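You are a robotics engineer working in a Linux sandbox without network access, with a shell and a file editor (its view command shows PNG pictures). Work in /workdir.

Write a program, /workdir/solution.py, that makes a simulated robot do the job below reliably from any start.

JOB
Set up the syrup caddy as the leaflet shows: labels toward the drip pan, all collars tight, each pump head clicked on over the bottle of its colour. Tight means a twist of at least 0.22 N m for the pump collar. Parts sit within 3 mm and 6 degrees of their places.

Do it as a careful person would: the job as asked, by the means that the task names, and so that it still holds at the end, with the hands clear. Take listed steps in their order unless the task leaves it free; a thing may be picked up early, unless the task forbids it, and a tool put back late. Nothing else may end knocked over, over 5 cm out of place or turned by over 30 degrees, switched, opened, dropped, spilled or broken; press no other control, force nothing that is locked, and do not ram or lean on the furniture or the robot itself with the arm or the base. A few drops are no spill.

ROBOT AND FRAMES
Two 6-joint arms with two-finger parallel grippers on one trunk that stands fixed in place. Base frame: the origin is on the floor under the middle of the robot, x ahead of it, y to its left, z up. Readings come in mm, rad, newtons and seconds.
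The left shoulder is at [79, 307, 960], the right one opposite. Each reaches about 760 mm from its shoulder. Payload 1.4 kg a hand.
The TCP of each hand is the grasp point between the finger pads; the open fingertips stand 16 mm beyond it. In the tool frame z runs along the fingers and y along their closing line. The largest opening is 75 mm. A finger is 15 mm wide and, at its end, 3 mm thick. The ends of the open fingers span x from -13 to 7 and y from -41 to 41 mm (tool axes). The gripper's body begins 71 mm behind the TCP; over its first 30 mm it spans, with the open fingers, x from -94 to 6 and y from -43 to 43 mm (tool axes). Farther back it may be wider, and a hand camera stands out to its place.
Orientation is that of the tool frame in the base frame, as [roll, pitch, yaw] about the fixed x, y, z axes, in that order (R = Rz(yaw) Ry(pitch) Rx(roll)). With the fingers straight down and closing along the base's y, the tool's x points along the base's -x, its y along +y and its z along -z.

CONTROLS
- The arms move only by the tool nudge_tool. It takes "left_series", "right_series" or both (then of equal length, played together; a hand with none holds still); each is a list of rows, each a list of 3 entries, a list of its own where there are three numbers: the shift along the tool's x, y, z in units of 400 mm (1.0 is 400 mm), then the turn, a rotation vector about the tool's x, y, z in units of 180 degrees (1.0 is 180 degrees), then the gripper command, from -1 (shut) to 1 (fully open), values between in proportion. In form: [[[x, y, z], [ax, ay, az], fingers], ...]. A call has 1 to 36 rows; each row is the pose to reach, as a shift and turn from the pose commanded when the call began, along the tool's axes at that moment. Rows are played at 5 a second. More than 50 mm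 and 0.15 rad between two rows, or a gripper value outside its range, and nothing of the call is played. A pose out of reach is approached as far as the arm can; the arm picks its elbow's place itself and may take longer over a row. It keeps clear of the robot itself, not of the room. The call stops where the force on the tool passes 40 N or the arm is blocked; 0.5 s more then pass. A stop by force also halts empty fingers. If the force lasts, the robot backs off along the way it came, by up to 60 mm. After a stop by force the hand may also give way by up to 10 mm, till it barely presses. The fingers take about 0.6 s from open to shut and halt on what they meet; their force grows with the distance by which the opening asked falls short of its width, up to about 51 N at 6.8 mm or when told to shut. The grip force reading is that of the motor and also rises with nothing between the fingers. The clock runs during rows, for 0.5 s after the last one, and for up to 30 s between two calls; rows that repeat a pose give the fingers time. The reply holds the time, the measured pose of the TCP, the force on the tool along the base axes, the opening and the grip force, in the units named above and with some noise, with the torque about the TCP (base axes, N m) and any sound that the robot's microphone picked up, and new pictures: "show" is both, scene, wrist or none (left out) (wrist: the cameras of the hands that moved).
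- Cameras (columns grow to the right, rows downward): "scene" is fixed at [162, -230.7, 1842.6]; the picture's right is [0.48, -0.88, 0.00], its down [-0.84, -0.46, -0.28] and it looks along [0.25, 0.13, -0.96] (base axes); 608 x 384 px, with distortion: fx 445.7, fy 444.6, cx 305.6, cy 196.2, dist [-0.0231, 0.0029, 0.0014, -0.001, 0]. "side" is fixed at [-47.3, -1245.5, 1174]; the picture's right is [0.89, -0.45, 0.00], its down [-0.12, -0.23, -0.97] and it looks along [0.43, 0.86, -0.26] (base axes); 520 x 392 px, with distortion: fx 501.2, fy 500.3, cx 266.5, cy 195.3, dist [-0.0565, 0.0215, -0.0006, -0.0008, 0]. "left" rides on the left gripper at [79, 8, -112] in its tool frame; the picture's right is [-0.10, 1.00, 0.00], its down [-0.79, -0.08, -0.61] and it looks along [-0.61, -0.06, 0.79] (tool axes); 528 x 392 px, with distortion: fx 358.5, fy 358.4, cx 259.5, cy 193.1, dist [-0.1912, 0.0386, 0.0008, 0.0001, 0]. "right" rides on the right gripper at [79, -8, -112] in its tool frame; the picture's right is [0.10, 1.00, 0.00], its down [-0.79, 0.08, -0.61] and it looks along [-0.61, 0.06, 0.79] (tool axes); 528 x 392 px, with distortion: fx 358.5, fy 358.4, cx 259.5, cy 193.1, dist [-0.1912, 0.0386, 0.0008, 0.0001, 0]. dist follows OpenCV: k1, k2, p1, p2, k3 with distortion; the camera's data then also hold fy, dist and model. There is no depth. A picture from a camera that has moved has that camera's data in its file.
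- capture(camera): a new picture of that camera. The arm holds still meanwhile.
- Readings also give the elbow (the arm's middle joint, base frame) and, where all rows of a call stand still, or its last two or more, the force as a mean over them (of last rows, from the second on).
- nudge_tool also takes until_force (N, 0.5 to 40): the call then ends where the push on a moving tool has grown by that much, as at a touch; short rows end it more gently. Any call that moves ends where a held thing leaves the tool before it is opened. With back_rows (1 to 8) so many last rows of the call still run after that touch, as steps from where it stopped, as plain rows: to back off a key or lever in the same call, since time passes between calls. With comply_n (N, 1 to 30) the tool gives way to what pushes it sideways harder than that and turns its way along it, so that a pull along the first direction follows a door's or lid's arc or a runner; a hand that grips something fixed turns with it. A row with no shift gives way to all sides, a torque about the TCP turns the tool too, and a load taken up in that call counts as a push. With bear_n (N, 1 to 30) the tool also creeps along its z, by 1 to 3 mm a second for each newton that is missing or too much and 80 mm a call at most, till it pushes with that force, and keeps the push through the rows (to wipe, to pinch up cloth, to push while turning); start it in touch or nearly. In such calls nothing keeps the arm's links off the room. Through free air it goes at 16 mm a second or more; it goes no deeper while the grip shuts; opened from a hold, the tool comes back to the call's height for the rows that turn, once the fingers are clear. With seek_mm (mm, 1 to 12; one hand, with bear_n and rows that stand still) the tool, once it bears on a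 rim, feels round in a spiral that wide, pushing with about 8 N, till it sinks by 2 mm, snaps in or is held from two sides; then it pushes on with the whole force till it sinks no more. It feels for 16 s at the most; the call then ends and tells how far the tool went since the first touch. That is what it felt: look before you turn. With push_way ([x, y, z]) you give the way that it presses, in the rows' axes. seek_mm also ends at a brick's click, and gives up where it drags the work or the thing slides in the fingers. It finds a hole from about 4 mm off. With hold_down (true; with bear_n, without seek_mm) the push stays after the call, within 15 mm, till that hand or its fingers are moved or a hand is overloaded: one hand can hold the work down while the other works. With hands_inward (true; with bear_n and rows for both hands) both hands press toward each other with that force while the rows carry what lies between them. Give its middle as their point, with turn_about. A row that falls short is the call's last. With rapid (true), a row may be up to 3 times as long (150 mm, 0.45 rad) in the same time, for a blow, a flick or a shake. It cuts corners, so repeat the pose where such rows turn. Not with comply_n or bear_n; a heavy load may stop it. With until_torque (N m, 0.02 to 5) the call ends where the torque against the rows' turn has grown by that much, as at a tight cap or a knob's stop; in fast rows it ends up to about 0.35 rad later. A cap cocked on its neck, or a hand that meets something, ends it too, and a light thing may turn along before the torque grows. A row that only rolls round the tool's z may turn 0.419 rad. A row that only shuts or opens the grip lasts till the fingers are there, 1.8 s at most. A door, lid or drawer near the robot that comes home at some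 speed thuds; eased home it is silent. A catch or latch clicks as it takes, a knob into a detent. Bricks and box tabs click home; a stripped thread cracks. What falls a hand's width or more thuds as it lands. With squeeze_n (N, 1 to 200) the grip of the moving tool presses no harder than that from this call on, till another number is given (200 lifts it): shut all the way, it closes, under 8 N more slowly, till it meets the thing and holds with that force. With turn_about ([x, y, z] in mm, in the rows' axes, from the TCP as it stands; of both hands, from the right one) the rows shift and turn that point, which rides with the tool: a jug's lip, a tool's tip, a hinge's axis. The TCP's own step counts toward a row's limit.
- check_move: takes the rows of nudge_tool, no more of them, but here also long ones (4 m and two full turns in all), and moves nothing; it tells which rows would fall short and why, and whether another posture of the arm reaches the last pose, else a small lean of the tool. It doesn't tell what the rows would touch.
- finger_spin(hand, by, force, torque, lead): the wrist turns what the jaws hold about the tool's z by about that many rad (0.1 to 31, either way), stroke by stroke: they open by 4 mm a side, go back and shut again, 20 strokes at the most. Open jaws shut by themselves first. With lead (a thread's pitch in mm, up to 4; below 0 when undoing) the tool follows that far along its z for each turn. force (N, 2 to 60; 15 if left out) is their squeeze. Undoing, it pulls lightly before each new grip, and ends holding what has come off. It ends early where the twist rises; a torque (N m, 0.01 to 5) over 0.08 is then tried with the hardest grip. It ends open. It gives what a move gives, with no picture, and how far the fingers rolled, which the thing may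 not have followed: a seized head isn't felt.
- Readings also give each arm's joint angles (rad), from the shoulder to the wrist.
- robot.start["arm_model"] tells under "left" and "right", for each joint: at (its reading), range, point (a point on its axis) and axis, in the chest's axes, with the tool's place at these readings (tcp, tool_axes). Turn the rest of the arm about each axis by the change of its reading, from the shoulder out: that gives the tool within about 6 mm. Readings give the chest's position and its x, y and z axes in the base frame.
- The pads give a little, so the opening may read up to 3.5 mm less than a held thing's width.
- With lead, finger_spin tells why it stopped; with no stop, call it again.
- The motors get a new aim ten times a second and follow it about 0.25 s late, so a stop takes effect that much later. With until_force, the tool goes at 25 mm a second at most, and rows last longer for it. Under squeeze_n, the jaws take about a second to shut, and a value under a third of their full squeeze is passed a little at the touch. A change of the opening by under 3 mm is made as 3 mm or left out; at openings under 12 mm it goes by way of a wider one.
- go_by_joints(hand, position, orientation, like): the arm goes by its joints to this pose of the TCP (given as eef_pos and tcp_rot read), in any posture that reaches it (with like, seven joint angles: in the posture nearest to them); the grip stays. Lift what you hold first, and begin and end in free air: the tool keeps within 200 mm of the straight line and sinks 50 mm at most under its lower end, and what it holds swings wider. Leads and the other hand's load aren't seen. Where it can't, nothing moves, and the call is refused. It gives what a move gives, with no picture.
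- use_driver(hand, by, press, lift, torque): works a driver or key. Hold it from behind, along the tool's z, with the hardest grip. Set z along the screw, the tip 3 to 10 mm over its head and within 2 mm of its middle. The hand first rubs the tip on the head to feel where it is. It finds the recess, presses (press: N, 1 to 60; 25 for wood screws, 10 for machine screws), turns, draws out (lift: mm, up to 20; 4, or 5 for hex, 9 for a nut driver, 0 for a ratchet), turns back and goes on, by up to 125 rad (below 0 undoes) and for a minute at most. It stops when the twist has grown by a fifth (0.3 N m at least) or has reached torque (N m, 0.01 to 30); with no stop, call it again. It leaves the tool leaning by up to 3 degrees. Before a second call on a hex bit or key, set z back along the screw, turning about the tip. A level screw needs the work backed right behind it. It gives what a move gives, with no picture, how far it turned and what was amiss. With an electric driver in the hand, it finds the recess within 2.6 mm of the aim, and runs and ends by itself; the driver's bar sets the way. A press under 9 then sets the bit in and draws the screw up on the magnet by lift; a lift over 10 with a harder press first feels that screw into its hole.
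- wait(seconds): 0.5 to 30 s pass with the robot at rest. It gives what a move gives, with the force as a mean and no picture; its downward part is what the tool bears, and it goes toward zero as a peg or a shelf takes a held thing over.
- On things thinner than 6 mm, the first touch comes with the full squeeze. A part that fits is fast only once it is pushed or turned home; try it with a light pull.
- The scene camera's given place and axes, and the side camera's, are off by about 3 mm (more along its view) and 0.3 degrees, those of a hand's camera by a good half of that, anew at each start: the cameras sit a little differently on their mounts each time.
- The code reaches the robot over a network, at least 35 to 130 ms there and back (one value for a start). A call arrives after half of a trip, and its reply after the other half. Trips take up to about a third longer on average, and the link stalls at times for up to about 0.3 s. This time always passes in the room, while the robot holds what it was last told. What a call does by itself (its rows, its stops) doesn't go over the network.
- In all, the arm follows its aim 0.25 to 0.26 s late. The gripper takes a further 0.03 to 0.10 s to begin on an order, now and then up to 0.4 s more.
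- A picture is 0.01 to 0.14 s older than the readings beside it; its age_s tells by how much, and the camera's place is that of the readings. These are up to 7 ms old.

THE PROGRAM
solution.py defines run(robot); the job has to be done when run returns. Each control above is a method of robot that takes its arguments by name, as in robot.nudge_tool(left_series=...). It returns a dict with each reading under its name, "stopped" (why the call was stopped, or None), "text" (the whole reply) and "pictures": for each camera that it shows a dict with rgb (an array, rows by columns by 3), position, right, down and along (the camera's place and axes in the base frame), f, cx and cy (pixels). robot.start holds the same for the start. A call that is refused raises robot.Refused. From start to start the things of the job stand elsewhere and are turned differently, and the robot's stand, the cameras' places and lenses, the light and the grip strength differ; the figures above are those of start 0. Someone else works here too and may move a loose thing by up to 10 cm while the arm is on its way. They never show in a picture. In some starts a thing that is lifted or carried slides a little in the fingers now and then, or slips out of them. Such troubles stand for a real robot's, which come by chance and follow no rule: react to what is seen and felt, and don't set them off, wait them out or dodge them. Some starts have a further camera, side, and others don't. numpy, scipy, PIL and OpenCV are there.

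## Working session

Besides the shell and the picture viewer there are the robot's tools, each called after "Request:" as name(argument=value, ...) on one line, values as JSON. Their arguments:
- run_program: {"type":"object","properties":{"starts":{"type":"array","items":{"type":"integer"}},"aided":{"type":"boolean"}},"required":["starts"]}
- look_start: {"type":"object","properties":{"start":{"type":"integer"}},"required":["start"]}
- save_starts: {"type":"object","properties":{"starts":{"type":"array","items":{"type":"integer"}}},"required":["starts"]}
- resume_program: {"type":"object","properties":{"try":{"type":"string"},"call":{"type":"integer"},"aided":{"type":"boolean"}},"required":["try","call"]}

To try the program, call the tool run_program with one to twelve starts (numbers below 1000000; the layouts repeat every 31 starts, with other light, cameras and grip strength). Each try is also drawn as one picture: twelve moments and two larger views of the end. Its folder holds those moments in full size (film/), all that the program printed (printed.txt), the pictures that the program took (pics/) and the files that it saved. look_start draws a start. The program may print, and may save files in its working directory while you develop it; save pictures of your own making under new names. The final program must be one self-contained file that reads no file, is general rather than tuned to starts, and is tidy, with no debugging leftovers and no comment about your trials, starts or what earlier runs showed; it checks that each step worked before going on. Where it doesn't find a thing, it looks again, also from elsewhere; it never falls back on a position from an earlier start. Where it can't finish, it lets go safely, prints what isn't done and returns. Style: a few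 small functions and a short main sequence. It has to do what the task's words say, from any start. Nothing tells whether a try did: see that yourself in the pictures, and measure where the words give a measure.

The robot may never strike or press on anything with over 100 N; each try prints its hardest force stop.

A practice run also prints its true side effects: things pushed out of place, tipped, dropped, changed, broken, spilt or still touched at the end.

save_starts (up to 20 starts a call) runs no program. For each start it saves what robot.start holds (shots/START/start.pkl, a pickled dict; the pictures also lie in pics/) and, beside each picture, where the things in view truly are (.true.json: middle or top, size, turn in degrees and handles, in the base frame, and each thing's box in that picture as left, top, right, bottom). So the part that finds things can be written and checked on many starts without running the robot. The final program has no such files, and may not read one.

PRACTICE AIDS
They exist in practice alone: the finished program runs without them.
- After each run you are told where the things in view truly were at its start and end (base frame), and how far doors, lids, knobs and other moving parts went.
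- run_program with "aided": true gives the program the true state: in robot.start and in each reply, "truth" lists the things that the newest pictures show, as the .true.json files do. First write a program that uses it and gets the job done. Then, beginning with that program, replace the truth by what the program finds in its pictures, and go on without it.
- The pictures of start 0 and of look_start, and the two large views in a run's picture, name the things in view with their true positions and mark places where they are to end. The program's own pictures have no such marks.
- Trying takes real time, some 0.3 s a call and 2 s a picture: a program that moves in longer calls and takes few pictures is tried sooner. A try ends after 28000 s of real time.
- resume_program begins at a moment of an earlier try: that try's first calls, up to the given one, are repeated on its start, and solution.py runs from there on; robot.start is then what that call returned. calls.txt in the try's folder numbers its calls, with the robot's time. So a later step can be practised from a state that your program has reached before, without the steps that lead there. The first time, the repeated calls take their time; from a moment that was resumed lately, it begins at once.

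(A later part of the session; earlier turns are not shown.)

```bash
cd /workdir && ls && wc -l src/*.py && ls runs | tail -20
```

```text
__pycache__
both.sh
cal009.pkl
common.py
dbg.py
dbg_run.py
e1.py
e10.py
e11.py
e12.py
e13.py
e2.py
e3.py
e4.py
e5.py
e6.py
e7.py
e8.py
e9.py
e_drop.py
e_right.py
ed.py
f.sh
fake.py
fault.py
k0.py
kin.py
lib0.py
load.py
mk.sh
mont.py
old
p1.py
p2.py
p3.py
p4.py
p5.py
p6.py
pics
refit.py
runs
shots
show.py
solution.py
src
start0
t1.py
t10.py
t11.py
t12.py
t13.py
t14.py
t15.py
t16.py
t17.py
t18.py
t19.py
t2.py
t20.py
t21.py
t22.py
t23.py
t24.py
t25.py
t26.py
t27.py
t28.py
t29.py
t3.py
t30.py
t31.py
t32.py
t33.py
t34.py
t35.py
t36.py
t37.py
t38.py
t39.py
t4.py
t40.py
t41.py
t42.py
t43.py
t44.py
t45.py
t46.py
t47.py
t48.py
t49.py
t5.py
t50.py
t51.py
t52.py
t53.py
t54.py
t55.py
t56.py
t57.py
t58.py
t59.py
t6.py
t60.py
t61.py
t62.py
t63.py
t7.py
t70.py
t71.py
t72.py
t73.py
t8.py
t9.py
t9lib.py
v206.png
v70.png
view
vis.py
zoom.py
  129 src/10_geometry.py
  146 src/20_shapes.py
  280 src/30_belief.py
  154 src/40_find.py
  168 src/50_arm.py
  113 src/60_plan.py
  249 src/70_cell.py
  124 src/75_moves.py
  555 src/80_steps.py
   45 src/85_recover.py
   78 src/90_main.py
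 2041 total
025_start207
025_start208
025_start209
025_start210
025_start211
026_start206
027_start300
027_start301
027_start302
027_start303
027_start304
027_start305
028_start310
028_start311
028_start312
028_start313
029_start314
029_start315
029_start316
029_start317
```

```bash
cd /workdir && cat src/10_geometry.py src/20_shapes.py src/30_belief.py
```

```text
"""Sets up the syrup caddy: drip pan, bottles, pumps, collars and heads, in the leaflet's order.

Shape models of the parts are fitted to the pictures. One Kalman filter holds the poses of the parts
together with the errors of the arms and cameras. Every step is checked by sight or feel, and is
started afresh if it fails. The job itself is at the end of the file. Lengths are in mm, angles in rad.
"""
from collections import namedtuple
from contextlib import contextmanager, suppress
from functools import cached_property, partial

import cv2
import numpy as np
from numpy.linalg import inv, norm
from scipy.sparse.csgraph import dijkstra
from scipy.spatial.transform import Rotation

TABLE = 740.0
UP = np.array([0.0, 0.0, 1.0])
DEG = np.pi / 180


# ---------------------------------------------------------------- poses

def pose(turn=None, place=(0, 0, 0)):
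    T = np.eye(4)
    T[:3, 3] = place
    if turn is not None:
        T[:3, :3] = turn
    return T


def rot(vector):
    return cv2.Rodrigues(np.asarray(vector, float))[0]


def twist(x):
    return pose(rot(x[3:]), x[:3])


def untwist(T):
    return np.r_[T[:3, 3], Rotation.from_matrix(T[:3, :3]).as_rotvec()]


def flat(x=0.0, y=0.0, z=0.0, yaw=0.0):
    return pose(rot(UP * yaw), (x, y, z))


def quarter(turns):
    return flat(yaw=turns * np.pi / 2)


def shifted(T, by):
    return pose(None, by) @ T


def yaw_of(T):
    return np.arctan2(-T[0, 1], T[1, 1])


def wrap(angle):
    return (angle + np.pi) % (2 * np.pi) - np.pi


def carry(T, points):
    return points @ T[:3, :3].T + T[:3, 3]


def unit(v):
    return v / np.maximum(norm(v, axis=-1, keepdims=True), 1e-9)


def adjoint(T):
    """Takes a small twist in the frame T to the parent frame."""
    R = T[:3, :3]
    return np.block([[R, np.cross(T[:3, 3], R.T).T], [np.zeros((3, 3)), R]])


def between(A, B, step, turn):
    """Evenly spaced poses after A up to B, no farther apart than step and turn."""
    d = untwist(inv(A) @ B)
    n = int(np.ceil(max(norm(d[:3]) / step, norm(d[3:]) / turn, 1e-6)))
    return [A @ twist(d * k / n) for k in range(1, n + 1)]


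def pointing(place, yaw, tilt):
    """A tool pose whose fingers lean from straight down toward the heading yaw."""
    return pose(rot(UP * yaw) @ rot([0, -tilt, 0]) @ np.diag([-1.0, 1.0, -1.0]), place)


# ---------------------------------------------------------------- the arms' kinematics

SIDES = {"left": 1, "right": -1}
LOW = np.array([-2.583, -1.536, 0.45, -1.536, 0.035, -2.059])
HIGH = np.array([3.019, 2.059, 3.054, 1.536, 3.107, 2.059])
REST = np.array([0, 0, 1, 1, 1, 0]) * np.pi / 2
JOINT_PLACES = np.array([[60, 300, 920], [80, 300, 960], [80, 300, 1224],
                         [325, 300, 1284], [325, 300, 1210], [325, 300, 1175]], float)


def forward(s, q):
    """The tool's pose and the joints' screws (6 x 6, base frame) for the arm on side s."""
    axes = np.array([[0, 0, -s], [0, 1, 0], [0, 1, 0], [0, 1, 0], [s, 0, 0], [0, 0, s]], float)
    T, places, ways = np.eye(4), [], []
    for place, axis, angle in zip(JOINT_PLACES * [1, s, 1], axes, q - REST):
        places.append(carry(T, place))
        ways.append(T[:3, :3] @ axis)
        R = rot(axis * angle)
        T = T @ pose(R, place - R @ place)
    return T @ pointing((281, 300 * s, 1043.7), 0, 0), np.c_[np.cross(places, ways), ways].T


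def inverse(s, T):
    """The joint angles for a tool pose; out of reach, the elbow's angle falls below its range."""
    x, z = T[:3, 0], T[:3, 2]
    wrist = T[:3, 3] - 44 * x - 166.3 * z - [60, 300 * s, 960]
    heading = np.arctan2(wrist[1], wrist[0])
    out = np.array([np.cos(heading), np.sin(heading), 0])
    pitch = np.arctan2(-z @ out, -z[2])
    lean = np.arcsin(np.clip(z[1] * out[0] - z[0] * out[1], -1, 1))
    far, high = np.hypot(*wrist[:2]) - 20 + 74 * np.sin(pitch), wrist[2] + 74 * np.cos(pitch)
    upper, lower = 264, np.hypot(245, 60)
    bend = np.arccos(np.clip((far ** 2 + high ** 2 - upper ** 2 - lower ** 2) / (2 * upper * lower), -1, 1))
    q2 = np.arctan2(far, high) - np.arctan2(lower * np.sin(bend), upper + lower * np.cos(bend))
    q3 = bend + np.arctan2(60, 245)
    ahead = out * np.cos(pitch) - UP * np.sin(pitch)
    roll = np.arctan2(np.linalg.det([ahead, x, z]), -ahead @ x)
    return np.array([-s * heading, q2, q3, pitch + np.pi - q2 - q3, s * lean + np.pi / 2, s * roll])


# ---------------------------------------------------------------- shapes of the parts

def box(x, y, z0, z1, a, b, corner=0.0, fillet=0.0):
    """An upright prism about (x, y) with half widths a and b."""
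    return x, y, z0, z1, a, b, corner, fillet


def rod(z0, z1, radius, fillet=0.0):
    return box(0, 0, z0, z1, radius, radius, radius, fillet)


def line(a, b, radius=0.0):
    """Edge samples: place, direction and the radius by which the edge is rounded."""
    a, b = np.array(a, float), np.array(b, float)
    n = max(2, int(norm(b - a)))
    return np.c_[a + np.outer((np.arange(n) + 0.5) / n, b - a), np.tile(unit(b - a), (n, 1)), np.full(n, radius)]


def moved(T, edges):
    return np.c_[carry(T, edges[:, :3]), edges[:, 3:6] @ T[:3, :3].T, edges[:, 6]]


def ring(x, y, z, a, b, corner=0.0, radius=0.0):
    parts = []
    for k in range(4):
        p, q = (a - corner, b - corner) if k % 2 == 0 else (b - corner, a - corner)
        n = int(corner * np.pi / 2)
        t = (np.arange(n) + 0.5) / max(n, 1) * np.pi / 2
        c, s = np.cos(t), np.sin(t)
        E = np.c_[p + corner * c, q + corner * s, 0 * t, -s, c, 0 * t, np.full(n, radius)]
        if q > 0.5:
            E = np.vstack([line((p + corner, -q, 0), (p + corner, q, 0), radius), E])
        parts.append(moved(flat(x, y, z, k * np.pi / 2), E))
    return np.vstack(parts)


def edges_of(x, y, z0, z1, a, b, corner, fillet):
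    corners = sorted({(x + i * (a - corner), y + j * (b - corner)) for i in (-1, 1) for j in (-1, 1)})
    rings = [ring(x, y, z, a - fillet, b - fillet, corner - fillet, fillet) for z in (z0 + fillet, z1 - fillet)]
    return np.vstack(rings + [line((*c, z0 + fillet), (*c, z1 - fillet), corner) for c in corners])


def panel(y, x, z0, z1):
    corners = [(x, y, z0), (-x, y, z0), (-x, y, z1), (x, y, z1)]
    return np.vstack([line(corners[i - 1], corners[i]) for i in range(4)])


class Shape:
    rest = np.eye(4)

    def __init__(self, solids, marks=(), plain=(), keep=None):
        """The edges of the solids and the marks show in pictures; plain solids only take up room."""
        self.solids = np.array([*solids, *plain], float)
        self.edges = np.vstack([edges_of(*s) for s in solids] + list(marks))
        if keep:
            self.edges = self.edges[keep(*self.edges[:, :3].T)]
        self.hulls = [np.vstack([ring(x, y, z, a, b, corner)[::3, :3] for z in (z0, z1)])
                      for x, y, z0, z1, a, b, corner, _ in self.solids]
        x, y, z0, z1, a, b = self.solids.T[:6]
        low, high = np.c_[x - a, y - b, z0].min(0), np.c_[x + a, y + b, z1].max(0)
        self.middle, self.radius = (low + high) / 2, norm(high - low) / 2

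    @cached_property
    def footprint(self):
        return np.vstack([np.vstack(self.hulls)[::4] * [k, k, 0] for k in (1, 0.4)]) + 7.5 * UP

    def distance(self, points):
        """Signed distance of points from the surface."""
        nearest = np.inf
        for x, y, z0, z1, a, b, corner, fillet in self.solids:
            u, v = np.abs(points[..., 0] - x) - a + corner, np.abs(points[..., 1] - y) - b + corner
            u = np.hypot(np.maximum(u, 0), np.maximum(v, 0)) + np.minimum(np.maximum(u, v), 0) - corner + fillet
            v = np.abs(points[..., 2] - (z0 + z1) / 2) - (z1 - z0) / 2 + fillet
            d = np.hypot(np.maximum(u, 0), np.maximum(v, 0)) + np.minimum(np.maximum(u, v), 0) - fillet
            nearest = np.minimum(nearest, d)
        return nearest

    def hides(self, points, eye):
        ways = unit(eye - points)
        along = ((self.middle - points) * ways).sum(1)
        near = norm(points + ways * np.maximum(along, 0)[:, None] - self.middle, axis=1) < self.radius
        first = np.maximum(along - self.radius, 0)[near, None]
        steps = first + np.linspace(0, 1, 40) ** 1.6 * (along[near, None] + self.radius - first)
        near[near] = self.distance(points[near, None] + ways[near, None] * steps[..., None]).min(1) < -0.4
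        return near

    def outline(self, eye, every):
        """Places and directions of the edges and silhouettes that the eye sees."""
        E = self.edges[::every]
        across = unit(np.cross(E[:, 3:6], E[:, :3] - eye))
        round_ = E[:, 6] > 0
        E, across = np.vstack([E, E[round_]]), np.vstack([across, -across[round_]])
        points = E[:, :3] + across * E[:, 6:]
        real = (E[:, 6] == 0) | (self.distance(points + 0.5 * across) > 0.48)
        real[real] = ~self.hides(points[real], eye)
        return points[real], E[real, 3:6]


class Toppled(Shape):
    def __init__(self, upright, tip, spin):
        """A shape spun about its axis and tipped over; rest is the pose that the upright shape then has."""
        T = pose(rot([0, tip, 0])) @ flat(yaw=spin)
        self.rest = T = shifted(T, -np.r_[carry(T, upright.middle)[:2], carry(T, np.vstack(upright.hulls))[:, 2].min()])
        self.edges, self.hulls = moved(T, upright.edges), [carry(T, hull) for hull in upright.hulls]
        self.upright, self.middle, self.radius = upright, carry(T, upright.middle), upright.radius

    def distance(self, points):
        return self.upright.distance(carry(inv(self.rest), points))


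def bottle_shape(half, corner):
    return Shape([box(0, 0, 1.2, 106.3, half, half, corner, corner), rod(106.3, 109.5, 15), rod(118, 126.1, 13)],
                 [ring(0, 0, 126.1, 8.2, 8.2, 8.2), line((0, 0, 110), (0, 0, 118), 12.3)], [rod(109, 119, 12.3)])


POCKETS = {"yellow": (-78, 28, 12), "red": (0, 28, 12), "blue": (78, 28, 12)}
RECESS = (0, -38, 12)
SHAPES = {
    "caddy": Shape([box(0, 28, 19, 42, 120, 37), box(0, 0, 0, 19, 120, 65)],
                   [ring(x, y, 42, 24, 24) for x, y, _ in POCKETS.values()]
                   + [ring(0, -38, 19, 101.5, 20.6), panel(-9.2, 55, 26.9, 40.2)],
                   [box(0, 28, 0, 42, 120, 37)], lambda x, y, z: (z > 4) & ((y < -8.9) | (abs(z - 19) > 0.1))),
    "pan": Shape([box(0, 0, 0, 18, 100.2, 20, 6)],
                 [line((x + d, -16, 17.7), (x + d, 16, 17.7)) for x in range(-88, 89, 11) for d in (-1.6, 1.6)],
                 keep=lambda x, y, z: z > 1),
    "bottle": bottle_shape(22.6, 3.5),
    "squeezed bottle": bottle_shape(22.0, 3.9),
    "rack": Shape([box(0, 0, 92, 112, 95, 20), box(0, 0, 0, 8, 95, 35)] + [box(x, 0, 8, 92, 5, 20) for x in (-90, 90)],
                  keep=lambda x, y, z: (z > 2) & ((abs(x) < 94.9) | (abs(z - 92) > 0.1))),
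    "pump": Shape([rod(0, 70, 2.6), rod(72, 100, 7.5), rod(100, 102.5, 12.1), rod(102.5, 122.3, 7), rod(122.3, 134, 4)],
                  keep=lambda x, y, z: (z < 67) | (z > 71)),
    "collar": Shape([rod(0, 15.5, 17.55)], [ring(0, 0, 15.5, 7.5, 7.5, 7.5), ring(0, 0, 0, 14, 14, 14)]),
    "head": Shape([rod(0, 15, 11.4), rod(17, 25, 13.4, 1.7)],
                  [line((0, -15, 20), (0, -35, 19.5), 3.5), line((0, -37.3, 18), (0, -40.3, 12.5), 3.5),
                   ring(0, 0, 0, 4.3, 4.3, 4.3)],
                  [rod(14, 18, 11.4), box(0, -25, 16.7, 22.9, 3.1, 14, 3.1, 3.1), box(0, -39, 12, 20, 2, 2, 2)],
                  lambda x, y, z: (y < -14) | (z < 14) | (z > 18.8)),
}
TOPPLED = {"lying bottle": ("bottle", 90, 0), "lying pump": ("pump", 84, 0),
           "collar on edge": ("collar", 90, 0), "upturned collar": ("collar", 180, 0),
           "head on its left": ("head", 83, 14), "head on its right": ("head", 83, 166),
           "upturned head": ("head", 180, 0)}
SHAPES |= {form: Toppled(SHAPES[kind], tip * DEG, spin * DEG) for form, (kind, tip, spin) in TOPPLED.items()}
FORMS = {kind: [kind] + [form for form in TOPPLED if TOPPLED[form][0] == kind] for kind in SHAPES}


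# ---------------------------------------------------------------- what is known, and how well

class Belief:
    """A Kalman filter over slots of six numbers each."""

    def __init__(self, slots=30):
        self.x, self.P = np.zeros(6 * slots), np.zeros((6 * slots, 6 * slots))
        self.free = [slice(6 * k, 6 * k + 6) for k in range(slots)]

    def slot(self, spread):
        slot = self.free.pop()
        self.fade(slot, spread, 0)
        return slot

    def fade(self, slot, spread, keep):
        """Keeps that share of what is known of a slot; the rest falls back to zero with that spread."""
        self.x[slot] *= keep
        self.P[slot] *= keep
        self.P[:, slot] *= keep
        self.loosen(slot, np.multiply(spread, np.sqrt(1 - keep ** 2)))

    def loosen(self, slot, spread):
        self.P[slot, slot] += np.diag(np.square(spread))

    def update(self, G, info, pull):
        """Takes in a measurement of G x, given by its information matrix and vector."""
        PG = self.P @ G.T
        gain = PG @ inv(np.eye(6) + info @ G @ PG)
        self.x += gain @ pull
        self.P -= gain @ info @ PG.T
        self.P = (self.P + self.P.T) / 2


def spread(place, height, lean, yaw):
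    return np.array([place, place, height, lean, lean, yaw])


class Frame:
    """A frame whose pose on its parent (or in the base frame) is estimated."""

    def __init__(self, belief, T, doubt, parent=None):
        self.belief, self.slot, self.guess, self.parent = belief, belief.slot(doubt), T, parent
        self.table = np.array([0.07, -0.17, 5.05])

    @property
    def lost(self):
        return self.guess is None or bool(self.parent and self.parent.lost)

    def put(self, T, doubt, parent=None):
        self.guess, self.parent = T, parent
        self.belief.fade(self.slot, doubt, 0)

    def local(self):
        return self.guess @ twist(self.belief.x[self.slot])

    def pose(self):
        return self.parent.pose() @ self.local() if self.parent else self.local()

    def jacobian(self):
        J = self.parent.jacobian() if self.parent else np.zeros((6, len(self.belief.x)))
        J[:, self.slot] += adjoint(self.pose())
        return J

    def relative(self, other):
        """The pose in another frame, and how a small twist of it depends on the belief."""
        T = self.pose()
        return inv(other.pose()) @ T, adjoint(inv(T)) @ (self.jacobian() - other.jacobian())


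SEEN = {"caddy": 0.42, "rack": 0.38, "pan": 0.38, "bottle": 0.28, "pump": 0.27, "collar": 0.38, "head": 0.42}


class Thing(Frame):
    def __init__(self, belief, kind, colour=None):
        super().__init__(belief, None, np.zeros(6))
        self.kind, self.form, self.colour = kind, kind, colour
        self.name = f"{colour} {kind}" if colour else kind
        self.last_place = self.agreement = None
        self.seats, self.faces, self.clicked = [], np.zeros(4), False

    @property
    def shape(self):
        return SHAPES["squeezed bottle" if self.kind == "bottle" and isinstance(self.parent, Arm) else self.form]

    @property
    def toppled(self):
        return self.form != self.kind

    @property
    def base(self):
        """The part that stands on the table and bears this one."""
        return self.parent.base if isinstance(self.parent, Thing) else self

    @property
    def missing(self):
        """Whether the last picture showed its place without it."""
        return self.agreement is not None and self.agreement < SEEN[self.kind]

    def note_seat(self):
        if isinstance(self.parent, Thing):
            self.seats.append((self.parent, self.local()))

    def lose(self):
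        self.note_seat()
        self.last_place = self.pose()[:2, 3]
        self.guess = self.parent = self.agreement = None
        self.form = self.kind

    def rests_on(self, other):
        return self is other or isinstance(self.parent, Thing) and self.parent.rests_on(other)


# ---------------------------------------------------------------- measuring in pictures

FINGER = np.array([[6.5, 0, 15], [6.5, 3, 15], [-4, 0, 15], [-4, 3, 15], [7, 0, -62], [7, 26, -50], [7, 25, -70],
                   [-52, 0, -34], [-52, 14, -34], [-62, 0, -62]], float)
Fit = namedtuple("Fit", "twist info pull agreement share")


def sample(image, uv):
    uv = uv.astype(np.float32)
    return cv2.remap(image, uv[..., 0], uv[..., 1], cv2.INTER_LINEAR, borderMode=cv2.BORDER_REPLICATE)


def blur(image, sigma):
    return cv2.GaussianBlur(image, (0, 0), sigma)


def camera_pose(data):
    return pose(Rotation.from_matrix(np.c_[data["right"], data["down"], data["along"]]).as_matrix(), data["position"])


class Picture:
    def __init__(self, data, camera, opening=None):
        """A picture from the camera's frame; a hand's picture has the fingers in it at that opening."""
        self.data, self.camera = data, camera
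        self.light = blur((data["rgb"].astype(np.float32) / 255 + 0.01) ** 2.2, 0.7)
        self.gain = 26 / (blur(self.light.mean(2), 4) + 0.006) ** 0.7
        self.clear = np.zeros(self.gain.shape, np.uint8)
        self.clear[3:-3, 3:-3] = 1
        if opening is not None:
            self.mask_fingers(opening)
        gx, gy = (cv2.Sobel(self.light, -1, k, 1 - k) * self.gain[..., None] / 8 for k in (1, 0))
        xx, xy, yy = (blur((a * b).sum(2), 0.6) for a, b in ((gx, gx), (gx, gy), (gy, gy)))
        self.grain = np.dstack([xx - yy, 2 * xy]) * (self.clear / (xx + yy + 2.5))[..., None]

    @cached_property
    def paints(self):
        return paints(self)

    def mask_fingers(self, opening):
        hand = np.zeros_like(self.clear)
        hand[int(self.data["cy"] + 105):] = 1
        for s in (-1, 1):
            uv = self.pixels(carry(inv(self.camera.local()), (FINGER + [0, opening / 2, 0]) * [1, s, 1]))
            cv2.fillConvexPoly(hand, cv2.convexHull(uv.astype(np.int32)), 1)
        self.clear[cv2.dilate(hand, np.ones((9, 9))) > 0] = 0

    def pixels(self, points):
        """Where points, given in the camera's frame, show."""
        d = self.data
        k1, k2, p1, p2, k3 = d["dist"]
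        depth = np.maximum(points[..., 2], 1.0)
        x, y = points[..., 0] / depth, points[..., 1] / depth
        r = np.minimum(x * x + y * y, 1.6)
        g = 1 + r * (k1 + r * (k2 + r * k3))
        return np.stack([d["f"] * (x * g + 2 * p1 * x * y + p2 * (r + 2 * x * x)) + d["cx"],
                         d["fy"] * (y * g + p1 * (r + 2 * y * y) + 2 * p2 * x * y) + d["cy"]], -1)

    def read(self, image, uv):
        """The nearest pixels' values; outside the picture, those of its border."""
        h, w = self.clear.shape
        return image[np.clip(uv[..., 1] + 0.5, 0, h - 1).astype(int), np.clip(uv[..., 0] + 0.5, 0, w - 1).astype(int)]

    def shows(self, T, points, others):
        """Which points of the frame T lie in the picture with nothing else before them."""
        seen = self.read(self.clear, self.pixels(carry(T, points))) > 0
        for shape, place in others:
            back = inv(place)
            seen[seen] = ~shape.hides(carry(back @ T, points[seen]), back[:3, 3])
        return seen

    def trace(self, shape, T, others, gap=2.0):
        """The shape's visible outline at the pose T in the camera's frame, about every gap pixels."""
        every = max(1, int(gap * norm(carry(T, shape.middle)) / self.data["f"] + 0.5))
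        points, ways = shape.outline(inv(T)[:3, 3], every)
        seen = self.shows(T, points, others)
        points, ways = points[seen], ways[seen]
        uv = self.pixels(carry(T, points))
        along = unit(self.pixels(carry(T, points + 0.2 * ways)) - uv)
        flow = np.stack([(self.pixels(carry(T @ twist(d), points)) - uv) / d.sum()
                         for d in np.diag(spread(0.1, 0.1, 1e-3, 1e-3))], -1)
        return uv, along[:, ::-1] * [-1, 1], flow, seen.mean() if len(seen) else 0

    def agreement(self, grain, uv, across):
        """From 0 for clutter toward 1 where the picture's edges run as the outline does."""
        g = self.read(grain, uv)
        return (g[..., 0] @ (across[:, 0] ** 2 - across[:, 1] ** 2) + g[..., 1] @ (2 * across.prod(1))) / len(across)

    def nearest_edges(self, uv, across, reach):
        """For each outline point, the offset of the likeliest edge across it and a weight."""
        s = np.arange(-reach - 1, reach + 1.01, 0.5)
        path = uv[:, None] + across[:, None] * s[:, None]
        along = across[:, None, ::-1] * [-1, 1]
        v = sum(sample(self.light, path + k * along) for k in (-1, 0, 1)) / 3
        g = norm(v[:, 2:] - v[:, :-2], axis=2) * self.read(self.gain, uv)[:, None]
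        a, b, c = g[:, :-2], g[:, 1:-1], g[:, 2:]
        score = ((b >= a) & (b > c) & (b > 1.2)) * np.sqrt(b) * np.exp(-(s[2:-2] / reach) ** 2)
        best = np.arange(len(uv)), score.argmax(1)
        a, b, c = a[best], b[best], c[best]
        return s[2:-2][best[1]] + 0.25 * (a - c) / np.minimum(a - 2 * b + c, -1e-6), (score[best] > 0) * b / (b + 4)


def search(picture, uv, across, flow, prior):
    """The twist, within the prior's doubt, that lays the outline best on the picture's edges."""
    every = 1 + len(uv) // 130
    uv, across, flow = uv[::every], across[::every], flow[::every]
    motion = np.einsum("nai,naj->ij", flow, flow) / len(uv)
    doubt = np.sqrt(np.trace(motion @ prior))
    rng, stiff, best = np.random.default_rng(0), inv(prior), np.zeros((1, 6))
    for size, count, sigma, keep in ((1e3, int(min(300 + 30 * doubt ** 2, 12000)), min(doubt / 2, 2.5), 30),
                                     (2.0, 1500, 1.2, 8), (0.8, 400, 0.5, 1)):
        root = np.linalg.cholesky(inv(stiff / 1.7 + motion / size ** 2))
        tries = np.vstack([best, best[rng.integers(len(best), size=count)] + rng.normal(size=(count, 6)) @ root.T])
        moved = uv + (tries @ flow.reshape(-1, 6).T).reshape(len(tries), -1, 2)
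        score = picture.agreement(blur(picture.grain, max(sigma, 0.5)), moved, across)
        best = tries[np.argsort(0.004 * ((tries @ stiff) * tries).sum(1) - score)[:keep]]
    return best[0]


def fit(picture, shape, T, prior, others=()):
    """Fits a shape to the picture's edges near the pose T (camera's frame)."""
    uv, across, flow, _ = picture.trace(shape, T, others)
    if len(uv) < 14:
        return None
    x, stiff = search(picture, uv, across, flow, prior), inv(prior)
    for reach in (3, 2, 1.5):
        uv, across, flow, share = picture.trace(shape, T @ twist(x), others)
        if len(uv) < 14:
            return None
        offset, weight = picture.nearest_edges(uv, across, reach)
        H = np.einsum("na,nai->ni", across, flow)
        offset = offset + H @ x
        for _ in range(5):
            w = weight / (1 + ((offset - H @ x) * 3 / reach) ** 2) ** 2 / (0.5 + len(uv) / 300)
            info, pull = H.T @ (H * w[:, None]), H.T @ (w * offset)
            x = np.linalg.solve(info + stiff, pull)
    return Fit(x, info, pull, picture.agreement(picture.grain, uv, across), share)


def around(picture, thing, things):
    """The shapes of the other things, with their poses in the camera's frame."""
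    back = inv(picture.camera.pose())
    return [(t.shape, back @ t.pose()) for t in things if t is not thing]


def measure(picture, thing, things, slide=None):
    """Corrects the belief by what the picture shows of a thing. Gives the agreement, None if out of view.

    slide is a further doubt about the thing; it is taken on only if it gives a clearly better fit.
    """
    belief, others = thing.belief, around(picture, thing, things)
    T, G = thing.relative(picture.camera)
    sight = np.r_[0.007 * (inv(T)[:3, 3] - thing.shape.middle), 0, 0, 0]
    floor = np.diag(spread(0.15, 0.15, 0.002, 0.002) ** 2) + np.outer(sight, sight)
    prior = G @ belief.P @ G.T + floor
    found = fit(picture, thing.shape, T, prior, others)
    if found is None or found.share < (0.1 if thing.kind == "caddy" else 0.3):
        return None
    if slide is not None:
        wide = fit(picture, thing.shape, T, prior + slide, others)
        if wide and wide.agreement > max(found.agreement + 0.1, 0.35):
            belief.P[thing.slot, thing.slot] += slide
            found = wide
    if found.agreement > SEEN[thing.kind]:
        soften = inv(np.eye(6) + found.info @ floor)
        belief.update(G, soften @ found.info, soften @ found.pull)
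    return found.agreement
```

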